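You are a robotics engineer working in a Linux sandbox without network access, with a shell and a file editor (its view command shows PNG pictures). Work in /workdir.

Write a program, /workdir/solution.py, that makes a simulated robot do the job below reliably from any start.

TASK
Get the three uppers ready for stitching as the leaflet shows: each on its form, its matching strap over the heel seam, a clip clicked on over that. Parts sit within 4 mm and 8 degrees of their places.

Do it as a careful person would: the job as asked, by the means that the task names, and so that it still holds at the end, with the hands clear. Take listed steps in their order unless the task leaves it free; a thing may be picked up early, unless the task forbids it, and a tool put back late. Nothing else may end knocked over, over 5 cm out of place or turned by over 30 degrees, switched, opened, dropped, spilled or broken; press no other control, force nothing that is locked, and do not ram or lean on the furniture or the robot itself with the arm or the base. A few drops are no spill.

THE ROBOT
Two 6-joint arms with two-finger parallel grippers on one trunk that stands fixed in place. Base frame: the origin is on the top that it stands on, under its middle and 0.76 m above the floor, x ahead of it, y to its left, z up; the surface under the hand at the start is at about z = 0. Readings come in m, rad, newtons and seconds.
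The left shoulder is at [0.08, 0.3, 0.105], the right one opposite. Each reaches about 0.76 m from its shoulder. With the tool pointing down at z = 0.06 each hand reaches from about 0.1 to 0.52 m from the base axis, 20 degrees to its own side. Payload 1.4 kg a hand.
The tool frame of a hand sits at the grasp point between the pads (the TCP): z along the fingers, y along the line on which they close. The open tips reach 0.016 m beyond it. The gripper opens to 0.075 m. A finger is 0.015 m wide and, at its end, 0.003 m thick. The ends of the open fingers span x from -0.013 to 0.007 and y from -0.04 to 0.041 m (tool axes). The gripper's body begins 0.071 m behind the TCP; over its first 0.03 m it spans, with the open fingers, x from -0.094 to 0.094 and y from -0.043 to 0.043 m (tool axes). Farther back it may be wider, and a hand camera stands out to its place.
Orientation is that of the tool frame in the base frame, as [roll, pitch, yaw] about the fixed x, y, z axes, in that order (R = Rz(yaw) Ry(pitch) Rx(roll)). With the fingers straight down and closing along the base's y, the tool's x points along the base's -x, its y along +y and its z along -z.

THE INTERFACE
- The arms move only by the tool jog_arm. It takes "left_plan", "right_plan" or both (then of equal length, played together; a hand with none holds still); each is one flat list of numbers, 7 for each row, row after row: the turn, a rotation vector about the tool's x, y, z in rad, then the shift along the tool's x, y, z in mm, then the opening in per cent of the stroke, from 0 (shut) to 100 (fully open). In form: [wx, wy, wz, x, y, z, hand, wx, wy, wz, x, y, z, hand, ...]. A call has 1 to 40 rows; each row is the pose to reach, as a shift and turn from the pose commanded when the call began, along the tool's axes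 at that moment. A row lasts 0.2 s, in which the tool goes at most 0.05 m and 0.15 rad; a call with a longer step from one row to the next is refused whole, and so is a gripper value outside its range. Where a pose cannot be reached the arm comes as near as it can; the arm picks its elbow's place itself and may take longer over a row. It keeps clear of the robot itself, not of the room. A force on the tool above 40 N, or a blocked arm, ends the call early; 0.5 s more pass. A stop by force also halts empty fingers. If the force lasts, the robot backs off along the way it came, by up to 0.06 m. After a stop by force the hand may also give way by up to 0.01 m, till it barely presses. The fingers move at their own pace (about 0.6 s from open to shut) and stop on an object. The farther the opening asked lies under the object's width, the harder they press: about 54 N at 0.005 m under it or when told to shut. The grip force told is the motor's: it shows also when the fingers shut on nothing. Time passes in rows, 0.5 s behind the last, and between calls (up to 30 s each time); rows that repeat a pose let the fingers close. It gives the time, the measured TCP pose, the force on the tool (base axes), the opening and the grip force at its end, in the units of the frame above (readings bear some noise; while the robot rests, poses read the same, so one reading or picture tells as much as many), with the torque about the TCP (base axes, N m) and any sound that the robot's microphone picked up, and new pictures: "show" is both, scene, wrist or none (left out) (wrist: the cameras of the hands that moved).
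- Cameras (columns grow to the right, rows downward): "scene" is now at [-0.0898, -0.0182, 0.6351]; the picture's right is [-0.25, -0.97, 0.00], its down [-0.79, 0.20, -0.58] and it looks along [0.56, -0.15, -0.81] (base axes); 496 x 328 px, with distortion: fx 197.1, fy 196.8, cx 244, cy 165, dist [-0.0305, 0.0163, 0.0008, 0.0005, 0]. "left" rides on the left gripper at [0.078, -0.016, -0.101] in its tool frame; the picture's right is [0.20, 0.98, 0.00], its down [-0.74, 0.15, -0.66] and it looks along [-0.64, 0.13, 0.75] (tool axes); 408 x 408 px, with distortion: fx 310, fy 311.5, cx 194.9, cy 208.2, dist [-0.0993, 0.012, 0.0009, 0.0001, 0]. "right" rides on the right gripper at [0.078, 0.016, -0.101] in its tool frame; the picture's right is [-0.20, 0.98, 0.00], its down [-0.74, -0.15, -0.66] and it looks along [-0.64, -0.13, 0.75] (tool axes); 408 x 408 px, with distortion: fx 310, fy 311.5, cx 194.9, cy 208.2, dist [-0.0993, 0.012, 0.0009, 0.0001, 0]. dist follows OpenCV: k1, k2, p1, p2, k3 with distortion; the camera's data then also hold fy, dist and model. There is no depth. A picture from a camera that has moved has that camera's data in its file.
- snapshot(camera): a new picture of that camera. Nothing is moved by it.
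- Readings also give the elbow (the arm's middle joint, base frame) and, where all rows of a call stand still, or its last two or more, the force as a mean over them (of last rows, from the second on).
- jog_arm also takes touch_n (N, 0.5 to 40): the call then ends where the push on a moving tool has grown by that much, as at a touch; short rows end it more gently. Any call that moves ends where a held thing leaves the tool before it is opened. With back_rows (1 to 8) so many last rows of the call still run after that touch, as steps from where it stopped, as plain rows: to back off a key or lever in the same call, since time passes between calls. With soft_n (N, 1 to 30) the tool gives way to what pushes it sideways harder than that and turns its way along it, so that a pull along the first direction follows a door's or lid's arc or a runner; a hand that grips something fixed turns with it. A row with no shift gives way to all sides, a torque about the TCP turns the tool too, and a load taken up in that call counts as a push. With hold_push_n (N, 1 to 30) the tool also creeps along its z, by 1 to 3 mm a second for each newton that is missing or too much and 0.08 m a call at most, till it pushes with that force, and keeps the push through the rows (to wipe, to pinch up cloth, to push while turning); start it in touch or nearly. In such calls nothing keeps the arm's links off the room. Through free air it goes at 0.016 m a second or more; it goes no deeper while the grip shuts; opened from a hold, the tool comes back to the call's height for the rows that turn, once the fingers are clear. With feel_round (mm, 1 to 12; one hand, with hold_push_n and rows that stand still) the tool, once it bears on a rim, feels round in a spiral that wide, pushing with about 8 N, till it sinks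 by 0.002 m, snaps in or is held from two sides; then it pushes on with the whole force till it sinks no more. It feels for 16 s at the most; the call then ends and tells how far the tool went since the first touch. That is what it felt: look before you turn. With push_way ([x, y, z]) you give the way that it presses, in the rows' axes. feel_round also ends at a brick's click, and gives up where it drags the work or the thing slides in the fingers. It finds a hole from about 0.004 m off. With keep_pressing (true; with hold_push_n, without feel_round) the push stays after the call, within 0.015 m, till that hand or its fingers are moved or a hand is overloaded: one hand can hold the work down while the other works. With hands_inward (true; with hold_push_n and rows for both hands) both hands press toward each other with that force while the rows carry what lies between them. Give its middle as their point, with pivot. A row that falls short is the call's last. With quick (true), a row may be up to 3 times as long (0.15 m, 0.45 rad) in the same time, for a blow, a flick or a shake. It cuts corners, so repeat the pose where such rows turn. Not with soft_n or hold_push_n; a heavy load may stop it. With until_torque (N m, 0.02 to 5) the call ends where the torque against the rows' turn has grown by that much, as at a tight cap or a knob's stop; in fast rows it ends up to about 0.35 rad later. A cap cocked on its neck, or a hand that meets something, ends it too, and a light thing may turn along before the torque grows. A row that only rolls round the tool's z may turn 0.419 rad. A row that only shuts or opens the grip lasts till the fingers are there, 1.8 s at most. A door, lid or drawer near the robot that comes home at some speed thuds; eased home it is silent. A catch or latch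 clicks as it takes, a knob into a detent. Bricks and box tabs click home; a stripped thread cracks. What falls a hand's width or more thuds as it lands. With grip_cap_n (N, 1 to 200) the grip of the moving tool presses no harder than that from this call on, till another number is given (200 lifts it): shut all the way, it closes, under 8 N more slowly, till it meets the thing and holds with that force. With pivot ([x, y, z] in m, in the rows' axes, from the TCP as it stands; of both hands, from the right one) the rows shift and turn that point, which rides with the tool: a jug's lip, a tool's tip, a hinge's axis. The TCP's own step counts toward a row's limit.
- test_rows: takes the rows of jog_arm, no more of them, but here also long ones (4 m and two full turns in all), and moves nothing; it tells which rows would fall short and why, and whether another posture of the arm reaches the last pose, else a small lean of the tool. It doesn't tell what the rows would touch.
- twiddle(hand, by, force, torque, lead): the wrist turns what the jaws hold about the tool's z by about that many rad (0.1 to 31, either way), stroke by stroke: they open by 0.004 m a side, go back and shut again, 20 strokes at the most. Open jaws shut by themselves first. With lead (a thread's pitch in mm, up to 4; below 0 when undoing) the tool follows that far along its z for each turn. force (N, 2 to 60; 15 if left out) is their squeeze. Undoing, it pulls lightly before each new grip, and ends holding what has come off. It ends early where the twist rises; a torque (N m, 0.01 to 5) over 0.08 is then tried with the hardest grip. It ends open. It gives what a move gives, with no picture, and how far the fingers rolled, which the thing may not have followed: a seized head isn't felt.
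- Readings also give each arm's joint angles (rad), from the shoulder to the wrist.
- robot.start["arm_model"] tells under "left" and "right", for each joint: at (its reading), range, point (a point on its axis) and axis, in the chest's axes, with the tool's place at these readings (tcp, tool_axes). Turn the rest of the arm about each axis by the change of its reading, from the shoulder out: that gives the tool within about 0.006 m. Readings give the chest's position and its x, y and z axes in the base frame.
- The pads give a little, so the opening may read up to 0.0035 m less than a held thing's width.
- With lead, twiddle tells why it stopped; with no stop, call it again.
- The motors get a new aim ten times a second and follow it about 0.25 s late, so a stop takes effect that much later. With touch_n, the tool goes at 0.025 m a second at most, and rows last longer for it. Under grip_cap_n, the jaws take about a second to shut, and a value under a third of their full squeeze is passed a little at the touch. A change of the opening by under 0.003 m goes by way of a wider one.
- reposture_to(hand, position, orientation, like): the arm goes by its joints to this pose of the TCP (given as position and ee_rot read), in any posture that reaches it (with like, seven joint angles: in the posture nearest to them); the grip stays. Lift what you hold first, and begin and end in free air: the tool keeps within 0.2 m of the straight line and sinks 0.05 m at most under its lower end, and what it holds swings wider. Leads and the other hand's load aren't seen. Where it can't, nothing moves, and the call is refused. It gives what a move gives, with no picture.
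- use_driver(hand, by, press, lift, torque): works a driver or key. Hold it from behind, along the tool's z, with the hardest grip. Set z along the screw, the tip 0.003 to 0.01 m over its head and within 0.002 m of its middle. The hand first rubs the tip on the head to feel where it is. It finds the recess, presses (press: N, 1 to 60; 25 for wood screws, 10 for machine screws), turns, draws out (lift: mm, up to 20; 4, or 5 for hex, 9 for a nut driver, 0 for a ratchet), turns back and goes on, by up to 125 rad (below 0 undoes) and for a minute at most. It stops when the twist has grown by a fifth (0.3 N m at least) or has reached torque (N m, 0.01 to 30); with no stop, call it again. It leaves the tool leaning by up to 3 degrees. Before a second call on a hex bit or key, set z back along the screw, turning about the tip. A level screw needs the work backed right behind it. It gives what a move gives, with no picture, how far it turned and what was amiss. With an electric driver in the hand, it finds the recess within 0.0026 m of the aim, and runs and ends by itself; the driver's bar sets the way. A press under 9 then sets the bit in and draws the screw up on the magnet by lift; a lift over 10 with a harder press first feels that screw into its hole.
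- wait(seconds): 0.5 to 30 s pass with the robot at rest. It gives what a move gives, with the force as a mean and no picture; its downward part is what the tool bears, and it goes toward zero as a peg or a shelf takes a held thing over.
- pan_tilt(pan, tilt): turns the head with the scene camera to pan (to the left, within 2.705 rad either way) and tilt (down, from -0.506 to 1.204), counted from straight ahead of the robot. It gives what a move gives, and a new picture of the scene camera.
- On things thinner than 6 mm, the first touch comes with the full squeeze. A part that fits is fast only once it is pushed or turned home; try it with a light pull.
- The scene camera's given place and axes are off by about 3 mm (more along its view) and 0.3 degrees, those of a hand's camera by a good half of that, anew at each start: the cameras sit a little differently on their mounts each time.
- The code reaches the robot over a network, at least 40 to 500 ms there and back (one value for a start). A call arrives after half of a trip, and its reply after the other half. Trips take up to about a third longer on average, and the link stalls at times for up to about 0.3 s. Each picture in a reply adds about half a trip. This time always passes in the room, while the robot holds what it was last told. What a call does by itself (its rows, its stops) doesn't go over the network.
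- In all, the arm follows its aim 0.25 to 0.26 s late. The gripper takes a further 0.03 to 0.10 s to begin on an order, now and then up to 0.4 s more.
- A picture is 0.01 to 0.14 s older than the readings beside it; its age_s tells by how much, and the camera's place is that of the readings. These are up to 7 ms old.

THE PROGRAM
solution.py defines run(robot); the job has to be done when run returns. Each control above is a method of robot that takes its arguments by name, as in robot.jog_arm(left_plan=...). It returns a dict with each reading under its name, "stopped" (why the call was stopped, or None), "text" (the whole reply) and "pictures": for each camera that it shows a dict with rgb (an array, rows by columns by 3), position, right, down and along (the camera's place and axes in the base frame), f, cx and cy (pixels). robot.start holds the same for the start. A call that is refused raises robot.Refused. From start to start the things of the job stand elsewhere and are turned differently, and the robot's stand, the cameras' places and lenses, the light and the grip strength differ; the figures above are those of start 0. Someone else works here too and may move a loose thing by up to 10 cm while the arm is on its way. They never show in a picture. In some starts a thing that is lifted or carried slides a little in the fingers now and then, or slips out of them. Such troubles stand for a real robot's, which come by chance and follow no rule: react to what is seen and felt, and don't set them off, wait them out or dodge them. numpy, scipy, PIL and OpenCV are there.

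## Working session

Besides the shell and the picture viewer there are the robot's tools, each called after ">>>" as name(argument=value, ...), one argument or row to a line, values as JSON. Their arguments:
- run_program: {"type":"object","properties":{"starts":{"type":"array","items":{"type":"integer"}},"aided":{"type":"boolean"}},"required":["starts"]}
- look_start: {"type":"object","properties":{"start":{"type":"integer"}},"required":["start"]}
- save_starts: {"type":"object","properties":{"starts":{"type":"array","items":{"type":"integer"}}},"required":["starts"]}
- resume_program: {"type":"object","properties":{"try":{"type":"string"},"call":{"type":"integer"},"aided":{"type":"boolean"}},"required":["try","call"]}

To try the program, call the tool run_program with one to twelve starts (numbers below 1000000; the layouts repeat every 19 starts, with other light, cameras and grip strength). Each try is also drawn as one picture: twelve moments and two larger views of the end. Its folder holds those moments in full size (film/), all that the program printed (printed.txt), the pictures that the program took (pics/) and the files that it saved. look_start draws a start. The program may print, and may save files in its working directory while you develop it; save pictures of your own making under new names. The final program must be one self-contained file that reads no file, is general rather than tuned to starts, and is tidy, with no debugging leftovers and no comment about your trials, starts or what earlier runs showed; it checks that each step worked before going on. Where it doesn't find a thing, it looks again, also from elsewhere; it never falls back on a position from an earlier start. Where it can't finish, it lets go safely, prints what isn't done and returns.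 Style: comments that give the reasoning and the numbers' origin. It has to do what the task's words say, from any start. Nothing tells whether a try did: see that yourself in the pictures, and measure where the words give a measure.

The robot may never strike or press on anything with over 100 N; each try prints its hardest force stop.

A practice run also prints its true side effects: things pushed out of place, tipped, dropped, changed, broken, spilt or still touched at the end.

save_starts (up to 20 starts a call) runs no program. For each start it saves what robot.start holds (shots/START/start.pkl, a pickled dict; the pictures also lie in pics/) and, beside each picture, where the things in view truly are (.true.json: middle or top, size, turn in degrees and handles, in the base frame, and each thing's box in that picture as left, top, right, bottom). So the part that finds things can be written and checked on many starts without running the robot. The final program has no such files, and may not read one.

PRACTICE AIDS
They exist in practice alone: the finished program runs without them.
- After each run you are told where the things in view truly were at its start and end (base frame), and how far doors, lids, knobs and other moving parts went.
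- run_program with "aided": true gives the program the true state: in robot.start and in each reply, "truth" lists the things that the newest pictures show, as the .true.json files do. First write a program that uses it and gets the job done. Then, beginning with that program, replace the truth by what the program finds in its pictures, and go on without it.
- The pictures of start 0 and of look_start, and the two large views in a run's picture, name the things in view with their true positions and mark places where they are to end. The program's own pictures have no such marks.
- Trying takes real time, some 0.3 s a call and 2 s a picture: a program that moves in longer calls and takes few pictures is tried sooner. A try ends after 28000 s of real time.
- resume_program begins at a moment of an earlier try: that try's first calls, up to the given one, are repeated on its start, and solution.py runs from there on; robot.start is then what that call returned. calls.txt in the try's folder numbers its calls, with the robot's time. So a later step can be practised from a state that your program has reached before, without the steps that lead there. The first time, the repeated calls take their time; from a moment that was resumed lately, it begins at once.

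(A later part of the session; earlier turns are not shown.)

```bash
cd /workdir; cat src/p3_vision.py src/p4_belief.py
```

```text
# --------------------------------------------------------------------------------- pictures

class View:
    """A picture, its lens, and for each paint a map (0 to 1) of how much a pixel looks like it."""

    def __init__(self, picture):
        self.rgb = picture["rgb"].astype(np.float32)
        self.size = np.array(self.rgb.shape[1::-1])
        self.focal = np.array([picture["f"], picture.get("fy", picture["f"])])
        self.centre = np.array([picture["cx"], picture["cy"]])
        self.dist = np.array(picture.get("dist", np.zeros(5)), float)
        # Light and colour cast vary, so colours count relative to the grey table and board,
        # which are the brighter pixels without much colour.
        image = cv2.GaussianBlur(self.rgb, (0, 0), 0.6)
        some = image[::3, ::3].reshape(-1, 3) + 1
        grey = (some.mean(1) > np.median(some.mean(1))) & (some.max(1) < 1.45 * some.min(1))
        image /= np.median(some[grey] if grey.sum() > 200 else some, 0)
        r, g, b = np.moveaxis(np.log(image + 0.06), 2, 0)
        # Each ramp spans the gap between that paint's colour ratio and the next paint's.
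        red, blue = ramp(r - g, 0.35, 0.75), ramp(b - r, 0.45, 0.9)
        yellow = ramp(g - b - 1.5 * np.maximum(r - g, 0), 0.12, 0.45)  # wood is redder than a clip
        warm = ramp(r - b, 0.15, 0.5)
        self.darkness = ramp(-np.log(image.mean(2) + 0.03), 0.2, 2.0)
        dark = self.darkness * (1 - red) * (1 - blue)
        self.maps = np.stack([yellow, red, blue, dark * (1 - 0.7 * warm), warm * (1 - red) * (1 - yellow),
                              dark * (1 - warm)]).astype(np.float32)

    def pixel(self, points):
        """Where points in the camera's axes show in the picture."""
        depth = np.maximum(points[..., 2], 1e-3)
        x, y = points[..., 0] / depth, points[..., 1] / depth
        k1, k2, p1, p2, _ = self.dist
        r = x * x + y * y
        radial = 1 + k1 * r + k2 * r * r
        return self.centre + self.focal * np.stack([x * radial + 2 * p1 * x * y + p2 * (r + 2 * x * x),
                                                    y * radial + p1 * (r + 2 * y * y) + 2 * p2 * x * y], -1)

    def rays(self, pixels):
        flat = (np.asarray(pixels, float).reshape(-1, 1, 2) - self.centre) / self.focal
        flat = cv2.undistortPoints(flat, np.eye(3), self.dist) if len(flat) else flat
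        return np.c_[flat.reshape(-1, 2), np.ones(len(flat))]

    def shows(self, points):
        pixel = self.pixel(points)
        ahead = np.hypot(points[..., 0], points[..., 1]) < 1.8 * points[..., 2]  # the lens model holds so far
        return ahead & (pixel > 3).all(-1) & (pixel < self.size - 4).all(-1)


def cast(items, rays):
    """Depth, paint and item number of what each ray meets first; items are (mesh, pose) pairs."""
    depth, paint, owner = np.full(len(rays), 9.), np.full(len(rays), PLAIN), np.full(len(rays), -1)
    for number, (mesh, T) in enumerate(items):
        points = moved(T, mesh.points)
        near = np.arange(len(rays))
        if points[:, 2].min() > 0.01:
            flat = points[:, :2] / points[:, 2:]
            near = np.flatnonzero(((rays[:, :2] >= flat.min(0)) & (rays[:, :2] <= flat.max(0))).all(1))
        if not len(near) or points[:, 2].max() < 0.01:
            continue
        # A ray meets a triangle if it is a sum of its corners with no negative weight.
        a, b, c = points[mesh.faces.T]
        duals = np.stack([np.cross(b, c), np.cross(c, a), np.cross(a, b)])
        volume = (duals[0] * a).sum(1)
        front = np.flatnonzero(volume < -1e-15)
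        duals = (duals[:, front] / volume[front, None]).astype(np.float32)
        some = rays[near].astype(np.float32)
        ray, face = np.nonzero((some @ duals[0].T >= 0) & (some @ duals[1].T >= 0) & (some @ duals[2].T >= 0))
        z = 1 / (some[ray] * duals.sum(0)[face]).sum(1)
        order = np.argsort(-z)  # the nearest hit is written last
        order = order[z[order] < depth[near[ray[order]]]]
        hit = near[ray[order]]
        depth[hit], paint[hit], owner[hit] = z[order], mesh.paint[front[face[order]]], number
    return depth, paint, owner


class Outline:
    """Points, about 3 px apart, on the colour borders that one of the items should show."""

    def __init__(self, view, items, number):
        mesh, T = items[number]
        points = moved(T, mesh.points)
        front = np.linalg.det(points[mesh.faces]) < 0
        a, b = mesh.sides.T
        edges = mesh.edges[(front[a] != front[b]) | (front[a] & (mesh.paint[a] != mesh.paint[b]))]
        start, end = points[edges.T]
        length = np.minimum(np.linalg.norm(view.pixel(end) - view.pixel(start), axis=1), 450) / 3
        marks = np.arange(0.5, length.sum())
        edge = np.minimum(np.searchsorted(np.cumsum(length), marks), len(length) - 1)
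        along = (end - start)[edge]
        spots = end[edge] - along * ((np.cumsum(length)[edge] - marks) / length[edge])[:, None]
        along, spots = along[view.shows(spots)], spots[view.shows(spots)]
        normal = (view.pixel(spots + along * 1e-3) - view.pixel(spots))[:, ::-1] * [-1, 1]
        normal /= np.linalg.norm(normal, axis=1)[:, None] + 1e-12
        rays, aside = spots / spots[:, 2:], np.c_[normal / view.focal, np.zeros(len(spots))]
        probes = np.vstack([rays + px * aside for px in (0, -0.8, 0.8, -1.9, 1.9, -4, 4)])
        depth, paint, owner = [answer.reshape(7, -1) for answer in cast(items, probes)]
        key, other, flip = paint[1:3].min(0), paint[1:3].max(0), paint[2] < paint[1]
        # A border counts if nothing hides it, its two sides differ and its paint is wider than the
        # blur.  Under 4 px the paint's hue may be lost, and black beside something unsure may or
        # may not show a border: missing those proves nothing.
        wide, wider = [np.where(flip, paint[k + 1], paint[k]) == key for k in (3, 5)]
        sure = wide & wider & ((other != UNSURE) | (key < BLACK))
        keep = ((depth[0] > spots[:, 2] - 1.2 * MM) & (depth[1:3].min(0) > spots[:, 2] - 8 * MM)
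                & (owner[1:3] == number).any(0) & (key != other) & (key <= FINGER) & (other != FINGER)
                & (wide | (key == BLACK)))
        normal[flip] *= -1  # it points out of the key paint
        self.view, self.key, self.normal, self.sure = view, key[keep], normal[keep], sure[keep]
        self.dim = (((key == RED) | (key == BLUE)) & ~wider & (other != BLACK))[keep]
        self.points = moved(inverse(T), spots[keep])
        self.slack = np.maximum(1, 0.35 * MM * view.focal[0] / spots[keep, 2])  # px; the meshes are true to 0.35 mm
        self.found, self.clear = view.pixel(spots[keep]), np.zeros(keep.sum())

    def search(self, reach):
        """Find each border in the picture, within about `reach` px, and how clear it is (0 to 1)."""
        if not len(self.key):
            return
        offsets = np.arange(-int(2 * reach) - 8, int(2 * reach) + 9) * 0.5
        lines = self.found[:, None] + offsets[:, None] * self.normal[:, None]
        tangent = self.normal[:, None, ::-1] * [1, -1]

        def sample(image, which):
            return sum(cv2.remap(image, (lines[which] + d * tangent[which]).astype(np.float32), None,
                                 cv2.INTER_LINEAR, borderMode=cv2.BORDER_REPLICATE) for d in (-1, 0, 1)) / 3

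        # The paint's map tells which border is meant ...
        likeness = np.zeros(lines.shape[:2])
        for key in np.unique(self.key):
            likeness[self.key == key] = sample(self.view.maps[key], self.key == key)
        if self.dim.any():
            likeness[self.dim] = np.maximum(likeness[self.dim], 0.8 * sample(self.view.darkness, self.dim))
        drop = likeness[:, 5:-11] - likeness[:, 11:-5]
        row = np.arange(len(lines))
        at = np.argmax(drop * np.exp(-0.5 * (offsets[8:-8] / reach) ** 2), 1)
        clear, at = ramp(drop[row, at], 0.05, 0.3), at + 8
        # ... and the steepest change of the plain colours tells where it is, without the map's bias.
        rgb = sample(self.view.rgb, row)
        profile = (rgb * (rgb[row, at + 4] - rgb[row, at - 4])[:, None]).sum(2)
        slope = np.zeros_like(profile)
        slope[:, 2:-2] = profile[:, 4:] + profile[:, 3:-1] - profile[:, 1:-3] - profile[:, :-4]
        at += np.argmax(slope[row[:, None], at[:, None] + np.arange(-4, 5)], 1) - 4
        before, peak, after = slope[row, at - 1], slope[row, at], slope[row, at + 1]
        offset = offsets[at] + 0.25 * np.clip((before - after) / np.minimum(before - 2 * peak + after, -1e-6), -2, 2)
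        self.found = self.found + offset[:, None] * self.normal
        self.clear = clear * (peak >= np.maximum(before, after))

    def misses(self, T):
        """By how many px the item at pose T misses the borders, and how a step of it changes that."""
        spots = moved(T, self.points)
        pixel = self.view.pixel(spots)
        slope = np.stack([((self.view.pixel(spots + 1e-6 * axis) - pixel) * self.normal).sum(1)
                          for axis in T[:3, :3].T], 1) * 1e6
        return ((pixel - self.found) * self.normal).sum(1), np.c_[slope, np.cross(self.points, slope)]


def scan(view, items, shifts, hidden):
    """How well the items' paints match the picture at each shift (camera axes); 1 is a full match."""
    points = np.vstack([moved(T, mesh.points) for mesh, T in items])
    if points[:, 2].min() < 0.02:
        return np.full(len(shifts), -1.)
    flat = points[:, :2] / points[:, 2:]
    low, high = flat.min(0), flat.max(0)
    pitch = np.sqrt((high - low).prod()) / 22  # some 250 rays hit the items
    x, y = np.meshgrid(*[np.arange(a - 2 * pitch, b + 2.5 * pitch, pitch) for a, b in zip(low, high)])
    rays = np.c_[x.ravel(), y.ravel(), np.ones(x.size)]
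    depth, paint, _ = cast(items, rays)
    near = cv2.erode(depth.reshape(x.shape), np.ones((5, 5))).ravel()
    spots = rays * np.where(depth < 9, depth, near)[:, None]
    score, total = np.zeros(len(shifts)), 0.
    for key in np.unique(paint[paint < FINGER]):
        # The paint should show on its own area and not in a ring round it.  Small patches count
        # by the root of their area, so that a tag or a strap still tells which way a thing faces.
        own = paint == key
        ring = cv2.dilate(own.reshape(x.shape).astype(np.uint8), np.ones((5, 5))).ravel() > 0
        ring &= ~own & ((paint != UNSURE) | (key < BLACK))
        tried = spots[own | ring][None] + shifts[:, None]
        u, v = np.moveaxis(np.clip(view.pixel(tried) + 0.5, 0, view.size - 1).astype(int), 2, 0)
        likeness = ramp(view.maps[key], 0.4, 0.7)[v, u]  # shadows reach 0.45 in the map of black
        votes = np.where(own[own | ring], 1.5 * likeness - 0.5, -likeness) * view.shows(tried) * ~hidden[v, u]
        score += votes.sum(1) / np.sqrt(own.sum())
        total += np.sqrt(own.sum())
    return score / max(total, 1)


# ----------------------------------------------------------------------------------- belief

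def spread(x, y, z, about_x, about_y, about_z):
    """Standard deviations of a pose, given in mm and degrees."""
    return np.r_[np.array([x, y, z]) * MM, np.array([about_x, about_y, about_z]) * DEG]


class Belief:
    """The filter's state: small corrections to the arms, cameras and parts, and their covariance."""

    def __init__(self):
        self.x, self.P = np.zeros(0), np.zeros((0, 0))

    def add(self, sigma):
        slots = slice(len(self.x), len(self.x) + len(sigma))
        self.x, self.P = np.pad(self.x, (0, len(sigma))), np.pad(self.P, (0, len(sigma)))
        self.fade(slots, np.diag(sigma))
        return slots

    def fade(self, slots, root, keep=0.):
        """Forget what is known of these corrections, but for the share `keep`; `root` is that of their covariance."""
        self.x[slots] *= keep
        self.P[slots] *= keep
        self.P[:, slots] *= keep
        self.P[slots, slots] += root @ root.T * (1 - keep ** 2)

    def updated(self, information, pull):
        return self.x + np.linalg.solve(np.eye(len(self.x)) + self.P @ information, self.P @ pull)


class Part:
    """A rigid thing.  Its pose is its parent's, then `anchor`, then the filter's correction."""

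    def __init__(self, belief, name, mesh=None, paint=None, kind=None):
        self.belief, self.name, self.mesh, self.paint, self.kind = belief, name, mesh, paint, kind
        self.parent, self.anchor, self.lost_at = None, None, None  # no anchor: not found yet, or lost
        self.slots, self.sigma = belief.add(np.zeros(6)), np.zeros(6)

    def put(self, parent, anchor, sigma):
        """`sigma` tells how far it may be off, along and about the parent's axes."""
        self.parent, self.anchor, self.sigma = parent, anchor, sigma
        self.belief.fade(self.slots, np.kron(np.eye(2), anchor[:3, :3].T) * sigma)

    def loosen(self, sigma=None):
        """Allow for its having moved since the last picture."""
        self.put(self.parent, self.local(), self.sigma if sigma is None else sigma)

    def lose(self):
        if self.known():
            self.lost_at = self.pose()
        self.parent, self.anchor = None, None

    def local(self, x=None):
        return self.anchor @ step((self.belief.x if x is None else x)[self.slots])

    def pose(self, x=None):
        return self.parent.pose(x) @ self.local(x) if self.parent else self.local(x)

    def lineage(self):
        return [self] + (self.parent.lineage() if self.parent else [])

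    def known(self):
        return all(part.anchor is not None for part in self.lineage())


class Tool(Part):
    """A hand where it truly is, from the joint readings.

    An arm's error is explained to half a millimetre by a shifted and tilted base, an offset
    at each joint and a sag of the elbow and the wrist; the rest is `play`, which changes slowly
    with the posture."""

    PLAY = np.diag(spread(0.6, 0.6, 0.6, 0.2, 0.2, 0.2))

    def __init__(self, belief, side):
        super().__init__(belief, side + " hand")
        self.side, self.anchor, self.joints = side, np.eye(4), np.zeros(6)
        self.play = self.slots
        belief.add(np.r_[spread(3, 3, 3, 0.8, 0.8, 0.5), np.array([1.5, 1.5, 2, 2, 3, 3, 1, 0.3, 0.3]) * DEG])
        self.slots = slice(self.play.start, len(belief.x))
        belief.fade(self.play, self.PLAY)

    def read(self, T):
        joints = solve_joints(self.side, T)
        self.belief.fade(self.play, self.PLAY, keep=np.exp(-np.sum((joints - self.joints) ** 2)))
        self.joints = joints

    def errors(self, joints, x=None):
        """The poses of the play and of the base, and how far each joint is off its reading."""
        play, base, offsets, sag = np.split((self.belief.x if x is None else x)[self.slots], [6, 12, 18])
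        # The levers that gravity has on the elbow and the two wrist joints.
        forearm, hand, roll = joints[..., 1:3].sum(-1), joints[..., 1:4].sum(-1), joints[..., 4]
        levers = np.zeros_like(joints)
        levers[..., 2:5] = np.stack([np.sin(forearm - FOREARM_BEND), np.sin(hand) * np.cos(roll),
                                     np.cos(hand) * np.sin(roll)], -1)
        return step(play), step(base), offsets + np.r_[0, 0, sag, 0] * levers

    def true_pose(self, joints, x=None):
        play, base, off = self.errors(joints, x)
        return base @ chain(self.side, joints + off)[-1] @ play

    def local(self, x=None):
        return self.true_pose(self.joints, x)

    def joints_for(self, T):
        """The joint readings at which the hand truly is at pose T, or at each of a stack of poses."""
        play, base, _ = self.errors(self.joints)
        joints = solve_joints(self.side, inverse(base) @ T @ inverse(play))
        return joints - self.errors(joints)[2]


class Fit:
    """The filter's update for one picture: `subjects` are fitted, `others` only hide them."""

    # Blur and the meshes' own errors limit what one picture can tell about a part.
    FLOOR = spread(0.2, 0.2, 0.2, 0.15, 0.15, 0.15)

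    def __init__(self, view, camera, subjects, others, start=None):
        """`start` is a pose in the camera's axes for the first subject, to begin the fit from."""
        belief = camera.belief
        self.belief, self.view, self.camera, self.subjects = belief, view, camera, subjects

        def poses(x, parts):
            back = inverse(camera.pose(x))
            return [back @ part.pose(x) for part in parts]

        gains = self.gains(camera, poses)
        x = belief.x
        if start is not None:
            weighed = gains[0].T / (10 * self.FLOOR) ** 2
            x = belief.updated(weighed @ gains[0], weighed @ gap(poses(x, subjects)[0], start))
        reaches = [None] * len(subjects)
        for lap in itertools.count():
            items = list(zip([part.mesh for part in subjects + others], poses(x, subjects + others)))
            self.outlines = [Outline(view, items, k) for k in range(len(subjects))]
            for k, outline in enumerate(self.outlines):
                if lap == 0:  # search as far as the belief leaves open
                    slopes = outline.misses(items[k][1])[1] @ gains[k]
                    doubt = np.sqrt(np.max(((slopes @ belief.P) * slopes).sum(1), initial=0))
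                    reaches[k] = np.clip(2 * doubt, 3, 12 if start is None else 7)
                else:
                    reaches[k] = max(2, 0.7 * reaches[k])
                outline.search(reaches[k])
            for _ in range(3):
                self.information, pull = self.evidence(poses(x, subjects), gains, reaches)
                x = belief.updated(self.information, pull + self.information @ (x - belief.x))
            if lap > 1 and max(reaches) == 2:
                break
        self.x = x
        self.shown, self.matched = {}, {}
        for part, outline, T in zip(subjects, self.outlines, poses(x, subjects)):
            matched = (abs(outline.misses(T)[0]) < outline.slack) & (outline.clear > 0.3)
            self.shown[part], self.matched[part] = np.sum(matched | outline.sure), np.sum(matched)

    def gains(self, camera, poses):
        """How each correction moves each subject as the camera sees it."""
        x = self.belief.x
        gains = np.zeros((len(self.subjects), 6, len(x)))
        backs = [inverse(T) for T in poses(x, self.subjects)]
        for link in {link for part in self.subjects + [camera] for link in part.lineage()}:
            for slot in range(link.slots.start, link.slots.stop):
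                nudged = x + 1e-4 * (np.arange(len(x)) == slot)
                for k, T in enumerate(poses(nudged, self.subjects)):
                    D = (backs[k] @ T) * 1e4
                    gains[k, :, slot] = D[0, 3], D[1, 3], D[2, 3], D[2, 1], D[0, 2], D[1, 0]
        return gains

    def evidence(self, poses, gains, reaches):
        information, pull = 0, 0
        for outline, T, gain, reach in zip(self.outlines, poses, gains, reaches):
            miss, slope = outline.misses(T)
            # Borders scatter by 0.5 px; far ones are mostly wrong ones and count little.
            weight = outline.clear / (1 + (miss / outline.slack / max(0.4, 0.2 * reach)) ** 2) / (0.5 * outline.slack) ** 2
            # Blur may also move all of a part's borders outward, by 0.2 px.
            slope = np.c_[slope, np.ones(len(miss))]
            sharp = slope.T @ (slope * weight[:, None])
            soften = np.linalg.inv(np.eye(7) + sharp * np.r_[self.FLOOR, 0.2] ** 2)
            information += gain.T @ (soften @ sharp)[:6, :6] @ gain
            pull -= gain.T @ (soften @ slope.T @ (weight * miss))[:6]
        return information, pull

    def share(self, part):
        """The share of the part's borders that the picture bears out; a few borders prove nothing."""
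        return self.matched.get(part, 0) / max(self.shown.get(part, 0), 12)

    def accept(self):
        P = np.linalg.solve(np.eye(len(self.x)) + self.belief.P @ self.information, self.belief.P)
        self.belief.x, self.belief.P = self.x, (P + P.T) / 2
```

```bash
cd /workdir; cat src/p4b_kinds.py src/p5_motion.py
```

```text
# --------------------------------------------------------------------------------- handling

# How far a part may be from where it was last seen, by what it rests on.
ON_TABLE = spread(6, 6, 0.3, 0.2, 0.2, 3)        # flat, but it may have been nudged
ON_FORM = spread(0.7, 0.7, 0.15, 0.1, 0.1, 0.4)  # an upper has 1.5 mm of play round its form
ON_EDGE = spread(2, 0.5, 0.3, 2, 1, 1.5)         # straps and clips slide along what they hang on
FALLEN = spread(3, 3, 0.4, 1, 1, 5)              # a strap or clip that lies on something level
LET_GO = spread(1.5, 1.5, 2, 2, 2, 2)
ASTRAY = spread(5, 5, 6, 6, 6, 4)

# A strap's fold rests on the rim, at the seam: half a wall in from the heel's outside and 0.5 mm
# more, since the wall curves away under its edges.  The clip rests on the fold.
HOOK = {paint: shift(-1.8 * MM * size, (-120.2 * size + WALL / 2 + 0.5) * MM, 56.1 * MM * size)
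        for paint, size in SIZE.items()}
CLIP_SEAT = shift(z=STRAP_THICKNESS * MM)

STROKE = 0.075
# The hand's pose in the part's axes, the part's width there, the opening to come with, and a cost
# that ranks the grips; one more move of a part costs 1.
Grip = namedtuple("Grip", "pose span opening cost")


def pinches(lowest, thickness, width):
    """Grips on a strap's or clip's top, with the fingertips' lower corner at this height of it (all mm).

    Those across the width and those that lean far are for a part that has fallen."""
    grips = []
    for yaw, lean in itertools.product((0, 180, 90, 270), range(-70, 71, 5)):
        T = pointing(yaw, lean) @ shift(1.5 * MM, 0, -10 * MM)  # on the middle of the pads' last 12 mm
        T = up(T, lowest * MM - moved(T, MM * np.array([(-3.8, 0, 15.9), (6.6, 0, 15.9)]))[:, 2].min())
        span = (width if yaw % 180 else thickness) * MM
        grips.append(Grip(T, span, span + 14 * MM, abs(lean - 10) / 100 + 0.3 * (yaw % 180 > 0)))
    return grips


# Across an upper's waist, low down where the walls are upright, with the camera behind the heel or
# the toe.  Far out the arm can only come at a slant.
WAIST_GRIPS = [Grip(shift(0, -0.035, 0.023) @ turn(Y, slant * DEG) @ pointing(yaw, lean), 0.054, STROKE,
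                    abs(lean - 8) / 100 + abs(slant) / 20 + 0.1 * (yaw < 0))
               for yaw in (90, -90) for lean in (8, 0, 16, -8, 22) for slant in (0, 8, -8, 15, -15, 22, -22)]

# How each kind of part is handled.  To clear what is under the fingers, a grip may be taken up to
# `give` higher, and the part let go up to `fall` higher.  The hand looks from the heights in `hovers`
# before it takes the part, and from each (height, way back from the toe) in `approach` before it
# lowers it in strides.  `slip` is how it may shift in the hand, `rests` how it can lie on the table.
Kind = namedtuple("Kind", "grips give fall hovers approach stride slip rests")
UPPER_KIND = Kind(WAIST_GRIPS, 16 * MM, 16 * MM, (0.065, 0.042), [(0.035, 0), (0.018, 0)], 4 * MM,
                  spread(2, 0.5, 3, 1.5, 2.5, 1.5), [np.eye(4)])
# The long leg goes down outside the heel first and then comes in, till the short one is over the rim.
STRAP_KIND = Kind(pinches(-10, 8.4, 15), 5 * MM, 13 * MM, (0.04, 0.018), [(0.057, 0.006), (0.028, 0.004), (0.027, 0)],
                  2.5 * MM, spread(0.4, 0.3, 2, 1.5, 3, 1.5),
                  [turn(Y, 90 * DEG), turn(Y, -90 * DEG), turn(X, 88.5 * DEG), turn(X, -93 * DEG)])
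# The pads take the tab and stay 2.8 mm clear of the bow.
CLIP_KIND = Kind(pinches(4.5, 4.9, 12), 5 * MM, 5 * MM, (0.04, 0.016), [(0.035, 0), (0.02, 0)],
                 2 * MM, spread(0.4, 0.3, 2, 1.5, 3, 1.5),
                 [turn(Y, 90 * DEG), turn(X, 95 * DEG), turn(X, 105 * DEG), np.eye(4)])


def resting(part, T, height=0.):
    """Pose T, raised or lowered till the part stands on a surface of this height."""
    return up(T, height - moved(T, part.mesh.points)[:, 2].min())


# ------------------------------------------------------------------------------------- room

def lattice(x, y, z):
    """Points about 25 mm apart on the surface of a block (mm)."""
    axes = [np.linspace(low, high, int((high - low) / 25) + 2) for low, high in (x, y, z)]
    points = np.array(list(itertools.product(*axes)))
    return MM * points[((points == points.min(0)) | (points == points.max(0))).any(1)]


# The fingers' rail, the gripper's body with the camera, and the wrist (tool axes).
BODY = np.vstack([lattice((-60, 14), (-62, 62), (-75, -55)), lattice((-94, 94), (-43, 43), (-120, -71)),
                  lattice((-85, 0), (-40, 40), (-220, -150))])


@functools.cache
def finger_points(span, opening):
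    """Points round the room that the fingers sweep between these two widths (tool axes)."""
    cuts = np.array(FINGER_CUTS) * MM
    z = np.linspace(cuts[0, 0], cuts[-1, 0], 30)
    low, high, inner, outer = [np.interp(z, cuts[:, 0], column) for column in cuts[:, 1:].T]
    edges = [(k, x) for k in range(30) for x in np.linspace(low[k], high[k], 5 if k == 29 else 2)]
    return np.array([(x, way * y, z[k]) for k, x in edges for way in (1, -1)
                     for y in np.linspace(span / 2 + inner[k], opening / 2 + outer[k] + MM, 6)])


def clearance(points, boxes):
    """Each point's distance from the nearest box (pose, low corner, high corner); negative inside."""
    least = np.full(points.shape[:-1], np.inf)
    for T, low, high in boxes:
        local = moved(inverse(T), points)
        out = np.maximum(low - local, local - high)
        least = np.minimum(least, np.linalg.norm(np.maximum(out, 0), axis=-1) + np.minimum(out.max(-1), 0))
    return least


class Relief:
    """The height of the things over each square millimetre of the table."""

    CORNER, SIZE = np.array([-0.2, -1.]), np.array([1000, 1700])

    def __init__(self, things):
        self.exact = np.zeros(self.SIZE[::-1], np.float32)
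        faces = np.vstack([moved(thing.pose(), thing.mesh.points)[thing.mesh.faces] for thing in things])
        faces = faces[np.cross(faces[:, 1] - faces[:, 0], faces[:, 2] - faces[:, 0])[:, 2] > 0]
        tops = faces[..., 2].max(1)
        for k in np.argsort(tops):
            cv2.fillConvexPoly(self.exact, self.squares(faces[k]), tops[k])
        self.widened = cv2.dilate(self.exact, np.ones((25, 25)))  # to close the gaps between BODY's points

    def squares(self, points):
        return np.clip(np.round((points[..., :2] - self.CORNER) / MM), 0, self.SIZE - 1).astype(np.int32)

    def under(self, points, widened=False):
        column, row = np.moveaxis(self.squares(points), -1, 0)
        return (self.widened if widened else self.exact)[row, column]

    def lift(self, T, fingers):
        """How much higher a hand at T must be for its fingers to clear things by 1 mm, its body by 8."""
        fingers, body = moved(T, fingers), moved(T, BODY)
        return np.maximum(np.maximum((self.under(fingers) - fingers[..., 2]).max(-1) + MM, 0),
                          (self.under(body, True) - body[..., 2]).max(-1) + 8 * MM)


# ----------------------------------------------------------------------------------- motion

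class Trouble(Exception):
    """A step did not work out; the text says what was seen or felt."""


JOINT_MARGIN = 0.02  # the arm rests up to 0.01 rad off its command; twice that is kept from a joint's end


class Arm:
    """One arm with its gripper and camera.  All poses that it is given are true ones."""

    def __init__(self, cell, side):
        self.cell, self.side, self.opening = cell, side, STROKE
        self.held, self.span = None, 0.  # the part in the fingers, and its width there
        belief, way = cell.belief, 1 if side == "right" else -1
        self.tool = Tool(belief, side)
        # The camera's nominal mount; at each start it sits about a millimetre off that.
        self.camera = Part(belief, side + " camera")
        self.camera.put(self.tool, frame([-0.2025 * way, 0.9793, 0], [-0.6426, -0.1329 * way, 0.7546],
                                         [0.0778, 0.016 * way, -0.1007]), spread(1.5, 1, 1.6, 0.15, 0.15, 0.15))
        self.fingers = Part(belief, "fingers")
        self.housing = Part(belief, "housing", block((-60, 14), (-75, 75), (-100, -50), FINGER))
        self.camera.blinds = [self.fingers, self.housing]
        for part in self.camera.blinds:
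            part.put(self.tool, np.eye(4), np.zeros(6))

    def read(self, reply):
        self.reading = shift(*reply[self.side + "_position"])
        self.reading[:3, :3] = Rotation.from_euler("xyz", reply[self.side + "_ee_rot"]).as_matrix()
        self.width = reply[self.side + "_grip_width"]
        self.force = np.array(reply[self.side + "_wrist_force"])
        self.tool.read(self.reading)
        self.fingers.mesh = fingers_mesh(self.width)

    def outline(self, links=6):
        """Generous blocks round the arm's first links, for what it hides in the pictures."""
        _, shoulder, elbow, wrist, _, _, tool = chain(self.side, self.tool.joints)
        blocks = [((-50, 50), (-50, 50), (-105, 45), shift(*SHOULDER[self.side])),
                  ((-42, 42), (-50, 50), (-42, 305), shoulder), ((-95, 10), (-45, 45), (0, 280), elbow),
                  ((-90, 45), (-50, 50), (-35, 115), wrist), ((-85, 100), (-65, 65), (-170, -55), tool),
                  ((-50, 12), (-55, 55), (-55, 20), tool)]
        return functools.reduce(Mesh.__add__, [block(x, y, z, FINGER).placed(T) for x, y, z, T in blocks[:links]])

    def margin(self, T):
        return joint_margin(self.tool.joints_for(T)) - JOINT_MARGIN

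    def within_reach(self, T):
        """The pose itself or, since the wrist cannot bend far enough higher up, with the fingers leant outward."""
        across = np.cross(T[:3, 3] - SHOULDER[self.side], [0, 0, 1])
        across = T[:3, :3].T @ across / np.linalg.norm(across)
        leant = (T @ step(np.r_[0, 0, 0, across * lean * DEG]) for lean in range(0, 46, 3))
        return next((pose for pose in leant if self.margin(pose) > 0), T)

    def jog(self, steps):
        """One call; `steps` lead from where the hand is."""
        plan = [float(v) for x in steps for v in (*x[3:], *x[:3] / MM, 100 * self.opening / STROKE)]
        reply = self.cell.call("jog_arm", **{self.side + "_plan": plan})
        if self.held and self.width < self.span / 2:
            lost, self.held = self.held, None
            lost.lose()
            raise Trouble(f"the {lost.name} has left the fingers")
        if reply["stopped"]:
            raise Trouble(f"the {self.side} arm was stopped: {reply['stopped']}")

    def follow(self, readings):
        """Rows count from the hand's reading, so the arm's lag never adds up from call to call."""
        readings = list(readings) + [readings[-1]]  # the last row lets the arm come to rest
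        for k in range(0, len(readings), 30):
            self.jog([gap(self.reading, T) for T in readings[k:k + 30]])

    def grip(self, opening):
        self.opening = float(np.clip(opening, 0, STROKE))
        self.jog([np.zeros(6)] * 3)

    def glide(self, goal, stride=0.015):
        """Go straight to `goal`."""
        if self.margin(goal) < -JOINT_MARGIN:
            raise Trouble(f"the {self.side} arm cannot reach the pose")
        way = gap(self.reading, chain(self.side, self.tool.joints_for(goal))[-1])
        rows = int(max(np.linalg.norm(way[:3]) / stride, np.linalg.norm(way[3:]) / 0.08)) + 1
        self.follow([self.reading @ step(way * (k + 1) / rows) for k in range(rows)])

    def rise(self, height):
        """Go straight up, or as far as the arm can without leaning."""
        for part in (1, 0.8, 0.6, 0.4, 0.2):
            goal = up(self.tool.pose(), height * part)
            if self.margin(goal) > -JOINT_MARGIN / 2:
                self.glide(goal, stride=0.008)
                return

    def settle(self, goal, tolerance=0.6 * MM):
        """Friction leaves the hand 1 to 3 mm off its command: steer the rest away."""
        for _ in range(5):
            if np.linalg.norm(self.force) > 9:  # in free air it reads under 5 N
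                raise Trouble(f"the {self.side} hand has met something")
            error = gap(self.tool.pose(), goal)
            if np.linalg.norm(error[:3]) > 0.01 or np.linalg.norm(error[3:]) > 0.08:
                self.glide(goal)
            elif np.linalg.norm(error[:3]) > tolerance or np.linalg.norm(error[3:]) > 0.7 * DEG:
                self.jog([0.8 * error])
            else:
                return

    def lower(self, goal, stride, press=7 * MM):
        """Go down to `goal` in short calls that each steer back to the vertical line through it.

        Ends at a click, or when the hand lags `press` behind its command: the arm is a spring of
        about 1 N/mm, and a truer gauge than the force reading with the joints' friction in it.
        Then eases off.  Returns the height left over the goal."""
        lag, clicks, now = 0., self.cell.clicks, self.tool.pose()
        for _ in range(60):
            left = now[2, 3] - goal[2, 3]
            if left < 0.4 * MM or lag > press or self.cell.clicks > clicks:
                break
            drop = min(left + 0.3 * MM, stride)
            # A gain of 0.6 sideways keeps the joints' stick and slip from swinging up.
            self.jog([np.r_[-drop * now[2, :3], 0, 0, 0] + 0.6 * gap(now, up(goal, left))])
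            before, now = now, self.tool.pose()
            lag = max(0., lag + drop - (before[2, 3] - now[2, 3]))
        if lag > 3 * MM:  # up to 2 mm are the joints' friction
            self.jog([np.r_[(lag - 1.5 * MM) * now[2, :3], 0, 0, 0]])
        return left

    def draw_up(self, height, across):
        """Go up in short calls that sway 1.2 mm to either side along `across`.

        Rubbing steadily on one side, a strap would lift its upper's heel till the wall wedges
        between its legs; at each change of side the heel drops back."""
        start = self.tool.pose()
        for k in range(1, round(height / (3 * MM)) + 1):
            goal = up(shift(*across * 1.2 * MM * (-1) ** k) @ start, 3 * MM * k)
            self.jog([gap(self.tool.pose(), goal)])

    def travel(self, goal):
        """Go to `goal` by the joints, on the shortest of some routes that keeps clear of things."""
        def joints_for(T):
            joints = self.tool.joints_for(self.within_reach(T))
            return np.clip(joints, JOINT_LOW + JOINT_MARGIN, JOINT_HIGH - JOINT_MARGIN)

        def raised(T, height):
            return up(T, max(height - T[2, 3], 0))

        start, boxes = self.tool.pose(), self.cell.obstacles(self.held)
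        points = np.vstack([BODY[::2], self.fingers.mesh.points])
        if self.held:
            mesh = self.held.mesh
            points = np.vstack([points, moved(self.held.local(), mesh.points[::len(mesh.points) // 60 + 1])])
        routes = []
        for height, radius in itertools.product((0, 0.10, 0.13, 0.16, 0.2), (None, 0.3, 0.24)):
            stops = [joints_for(raised(T, height)) for T in (start, goal)]
            if radius:  # draw the hand in on the way, as round the leaflet's edge
                between = [self.tool.true_pose(stops[0] + (stops[1] - stops[0]) * part) for part in (0.2, 0.8)]
                outs = [T[:2, 3] - SHOULDER[self.side][:2] for T in between]
                stops[1:1] = [joints_for(shift(*out * (radius / np.linalg.norm(out) - 1)) @ T)
                              for T, out in zip(between, outs)]
            stops = [self.tool.joints] + stops + [joints_for(goal)]
            path = np.vstack([np.linspace(a, b, int(abs(b - a).max() / 0.05) + 2)[1:] for a, b in zip(stops, stops[1:])])
            swept = moved(np.array([self.tool.true_pose(joints) for joints in path]), points)
            tight = np.maximum(0.03 - clearance(swept, boxes).min(1), 0) / 0.01
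            routes.append((np.sum(tight ** 3) + abs(np.diff(stops, axis=0)).sum(), stops))
        stops = min(routes, key=lambda route: route[0])[1]
        readings = []
        for a, b in zip(stops, stops[1:]):
            # Rows of 35 mm and 0.11 rad leave room for the lag below the 50 mm and 0.15 rad allowed.
            fine = [chain(self.side, joints)[-1] for joints in np.linspace(a, b, 11)]
            hops = np.array([gap(A, B) for A, B in zip(fine, fine[1:])]) * 10 / np.repeat([0.035, 0.11], 3)
            rows = int(np.linalg.norm(hops.reshape(-1, 3), axis=1).max()) + 1
            readings += [chain(self.side, joints)[-1] for joints in np.linspace(a, b, rows + 1)[1:]]
        self.follow(readings)

    def gaze(self, point, distance, yaws):
        """Bring the camera so far from the point, looking toward the first of the yaws (degrees) that it can."""
        boxes = self.cell.obstacles()
        for yaw, lean in itertools.product(yaws, (10, 0, 20, -10, 30)):
            # The point then shows a little below the picture's middle, clear of the open fingers.
            T = shift(*point) @ pointing(yaw, lean) @ shift(0.01, 0, 0.12 - distance)
            if self.margin(T) > 0.02 and clearance(moved(T, BODY), boxes).min() > 0.015:
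                self.opening = STROKE
                self.travel(T)
                return True
        return False

    def park(self, swing=None, reach=0.3):
        """Wait high above the table, turned by `swing` degrees about the shoulder or else aside."""
        if swing is None:
            swing = -50 if self.side == "right" else 35
        goal = shift(*SHOULDER[self.side][:2]) @ turn(Z, swing * DEG) @ shift(reach, 0, 0.17) @ pointing(0, 22)
        if apart(self.tool.pose(), goal)[0] > 0.03:
            self.travel(goal)
```

```bash
cd /workdir; cat src/p6_cell.py
```

```text
# ------------------------------------------------------------------------------- the cell

GOOD = 0.55  # share of borders matched: a right fit has over 0.7, in deep shade 0.58; a wrong one under 0.5
# Where to look for a part: at `poses` on a parent, each moved by the level `shifts`, within `sigma`.
Guess = namedtuple("Guess", "parent sigma poses shifts")
# Swing (degrees) and reach of the right and the left arm, and the head's pan, for views past the arms.
LOOKOUTS = [((), (), 0), ((50, 0.45), (), -0.7),
            ((-75, 0.42), (70, 0.42), 0.15), ((70, 0.45), (70, 0.42), -0.95)]
POLE = block((-45, 45), (-45, 45), (0, 40), FINGER)  # the foot of the head's pole, which slants backward


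class Cell:
    """The robot and what it knows of the things round it."""

    def __init__(self, robot):
        belief = Belief()
        self.robot, self.belief, self.clicks = robot, belief, 0
        self.arms = {side: Arm(self, side) for side in ("right", "left")}
        self.head, self.shade = Part(belief, "head camera"), Part(belief, "robot")
        self.shade.anchor, self.head.blinds = np.eye(4), [self.shade]
        self.board = Part(belief, "board", board_mesh(), WOOD)
        self.holder = Part(belief, "holder", holder_mesh(), WOOD)
        self.uppers = {paint: Part(belief, f"{name} upper", upper_mesh(paint), paint, UPPER_KIND)
                       for paint, name in NAMES.items()}
        self.straps = {paint: Part(belief, f"{name} strap", ribbon(STRAP, STRAP_THICKNESS, paint), paint, STRAP_KIND)
                       for paint, name in NAMES.items()}
        self.clips = [Part(belief, "clip", clip_mesh(), YELLOW, CLIP_KIND) for _ in CLIP_SLOTS]
        self.things = [self.board, self.holder, *self.uppers.values(), *self.straps.values(), *self.clips]
        for clip, slot in zip(self.clips, CLIP_SLOTS):
            clip.put(self.holder, slot, ON_EDGE)
        self.read(robot.start)

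    def read(self, reply):
        self.reply = reply
        self.clicks += any(sound in str(reply.get("heard")) for sound in ("snap", "click"))
        for arm in self.arms.values():
            arm.read(reply)

    def call(self, control, **arguments):
        try:
            reply = getattr(self.robot, control)(**arguments)
        except self.robot.Refused as refusal:
            raise Trouble(f"{control} was refused: {refusal}") from None
        if "right_position" in reply:  # a snapshot comes without readings
            self.read(reply)
        return reply

    def riders(self, part):
        return [thing for thing in self.things if thing.parent is part and thing.anchor is not None]

    def others(self, part):
        """The known things, but for this part and what it carries."""
        return [thing for thing in self.things if thing.known() and part not in thing.lineage()]

    def fixtures(self):
        """Boxes (pose, low corner, high corner) round what is never moved."""
        boxes = [(shift(z=-1), -np.ones(3) * [2, 2, 1], np.ones(3) * [2, 2, 1]),  # the table
                 (shift(), np.array([-0.3, -0.045, 0]), np.array([0.045, 0.045, 1]))]  # the head's pole
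        for shoulder in SHOULDER.values():  # each arm's foot plate and first two joints
            boxes += [(shift(*shoulder[:2]), np.array([-0.05, -0.1, 0]), np.array([0.05, 0.1, 0.025])),
                      (shift(*shoulder[:2]), np.array([-0.05, -0.05, 0]), np.array([0.055, 0.05, 0.15]))]
        if self.board.known():  # the leaflet stands behind the board's toe end and leans away from it
            boxes.append((self.board.pose() @ shift(0, 0.155) @ turn(X, -15 * DEG),
                          np.array([-0.24, 0, -0.05]), np.array([0.24, 0.2, 0.3])))
        return boxes

    def obstacles(self, but=None):
        return self.fixtures() + [(thing.pose(), thing.mesh.points.min(0), thing.mesh.points.max(0))
                                  for thing in self.others(but)]

    # -- looking

    def fit(self, view, camera, subjects, start=None):
        others = [part for part in self.things + camera.blinds if part.known() and part not in subjects]
        return Fit(view, camera, subjects, others, start)

    def covered(self, view, camera, parts, paints):
        """Which pixels show one of these paints on one of these parts."""
        grid = np.stack(np.meshgrid(*[np.arange(1, size, 3) for size in view.size]), -1)
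        back = inverse(camera.pose())
        paint = cast([(part.mesh, back @ part.pose()) for part in parts], view.rays(grid))[1]
        mask = np.isin(paint, paints).reshape(grid.shape[:2]).astype(np.uint8)
        return cv2.resize(mask, tuple(view.size), interpolation=cv2.INTER_NEAREST)

    def blobs(self, view, camera, part, size):
        """Where patches (`size` px or more) of the part's paint lie that no known thing explains."""
        known = self.covered(view, camera, self.others(part) + camera.blinds + [self.shade], [part.paint, FINGER])
        blobs = cv2.GaussianBlur(view.maps[part.paint] * (1 - cv2.dilate(known, np.ones((5, 5)))), (0, 0), size / 2)
        v, u = np.nonzero((blobs == cv2.dilate(blobs, np.ones((17, 17)))) & (blobs > 0.25))
        rays, eye = view.rays(np.c_[u, v][np.argsort(-blobs[v, u])]), camera.pose()
        depth = cast([(thing.mesh, inverse(eye) @ thing.pose()) for thing in self.others(part)], rays)[0]
        depth = np.minimum(depth, eye[2, 3] / np.maximum(-rays @ eye[2, :3], 1e-3))  # or the table
        # The patch is on the part, about half its lying height before what is behind it.
        depth -= 0.02 if part.kind in (None, UPPER_KIND) else 0.005
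        spots = moved(eye, rays * depth[:, None])
        return [spot for spot in spots if spot[0] > -0.05 and np.linalg.norm(spot - SHOULDER["right"]) < 0.82]

    def search(self, view, camera, part, guesses):
        """Fit the likeliest poses of each guess and keep the best, if it is convincing.

        With no sigma in a guess, the part is where it was and the camera is not."""
        riders, hidden = self.riders(part), self.covered(view, camera, camera.blinds, [FINGER]) > 0

        def match(T, shifts, x=None):
            back, shifts = inverse(camera.pose(x)), shifts @ levelled(T)[:3, :3].T
            items = [(part.mesh, back @ T)] + [(rider.mesh, back @ T @ rider.local()) for rider in riders]
            scores = scan(view, items, shifts @ back[:3, :3].T, hidden)
            return scores.max(), shift(*shifts[scores.argmax()]) @ T

        # The head's camera shows so few borders that the painted areas must bear them out; near by,
        # a strap seen on edge has hardly any area.
        before, rated, least = (part.parent, part.anchor, part.sigma), [], 0.35 if camera is self.head else -0.1
        for parent, sigma, poses, shifts in guesses:
            base = parent.pose() if parent else np.eye(4)
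            hits = sorted((match(base @ T, shifts) for T in poses), key=lambda hit: -hit[0])
            for area, T in hits[:5 if len(guesses) < 3 else 2]:
                if area > least - 0.25:
                    if sigma is not None:
                        part.put(parent, inverse(base) @ T, sigma)
                    fit = self.fit(view, camera, [part], inverse(camera.pose()) @ T if sigma is None else None)
                    area = match(part.pose(fit.x), np.zeros((1, 3)), fit.x)[0]
                    if fit.share(part) > GOOD and area > least:
                        rating = (area + 0.5) * fit.share(part) * (0.85 if sigma is ASTRAY else 1)  # it fits anything
                        rated.append((rating, (parent, part.anchor, sigma), fit))
        part.parent, part.anchor, part.sigma = before
        if rated:
            _, found, fit = max(rated, key=lambda choice: choice[0])
            if found[2] is not None:
                part.put(*found)
            fit.accept()
        return bool(rated)

    def spot(self, view, part):
        """Look for a part all over the table in a picture of the head's camera."""
        # Board and holder must be within the right arm's reach; the left can hand uppers on to it.
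        spots = [spot for spot in self.blobs(view, self.head, part, 7)
                 if part.kind or np.linalg.norm(spot - SHOULDER["right"]) < 0.6]
        poses = [shift(*spot[:2]) @ turn(Z, yaw * DEG) for spot in spots[:5] for yaw in range(0, 360, 15)]
        # The blob may lie anywhere on the part.
        return self.search(view, self.head, part, [Guess(None, ON_TABLE, poses, grid_of(*part.mesh.points.max(0)[:2]))])

    def overview(self, picture):
        """The view of the head's camera, with the robot as it stands in it."""
        view, self.head.anchor = View(picture), frame(picture["right"], picture["along"], picture["position"])
        self.shade.mesh = POLE + self.arms["right"].outline() + self.arms["left"].outline()
        return view

    def find(self, *parts):
        """Find big parts with the head's camera, moving the arms out of its way; tells whether all were."""
        for right, left, pan in LOOKOUTS:
            self.arms["left"].park(*left)
            self.arms["right"].park(*right)
            view = self.overview(self.call("pan_tilt", pan=pan, tilt=0.98)["pictures"]["scene"])
            for part in parts:
                if not part.known() and self.spot(view, part):
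                    part.loosen()  # this camera's place is itself some millimetres off
            if all(part.known() for part in parts):
                return True
        return False

    def snap(self, arm):
        self.view = View(self.call("snapshot", camera=arm.side)["pictures"][arm.side])
        self.shade.mesh = POLE + self.arms["right"].outline(1) + self.arms["left"].outline(1)

    def look(self, arm, *wanted, again=False):
        """Fit parts in a picture of the hand's camera; returns those that are not as expected.

        What rides on them, the board and the empty fingers are fitted too: they tie down the camera."""
        if not again:
            self.snap(arm)
        riders = [rider for part in wanted if part is not self.board for rider in self.riders(part)]
        subjects = list(dict.fromkeys([*wanted, *riders, self.board] + ([] if arm.held else [arm.fingers])))
        missing = []
        while subjects:
            fit = self.fit(self.view, arm.camera, subjects)
            # A part that shows only a few borders cannot be judged; that will do for a rider.
            wrong = [part for part in subjects if fit.share(part) < GOOD and (fit.shown[part] > 11 or part in wanted)]
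            if not wrong:
                fit.accept()
                break
            missing.append(min(wrong, key=fit.share))
            subjects.remove(missing[-1])
        return missing


def grid_of(x, y):
    """Up to some 400 shifts that cover so much to either side."""
    pitch = max(np.sqrt(x * y) / 10, 1.5 * MM)
    return np.array([(a, b, 0) for a in np.arange(-x, x + pitch / 2, pitch) for b in np.arange(-y, y + pitch / 2, pitch)])
```

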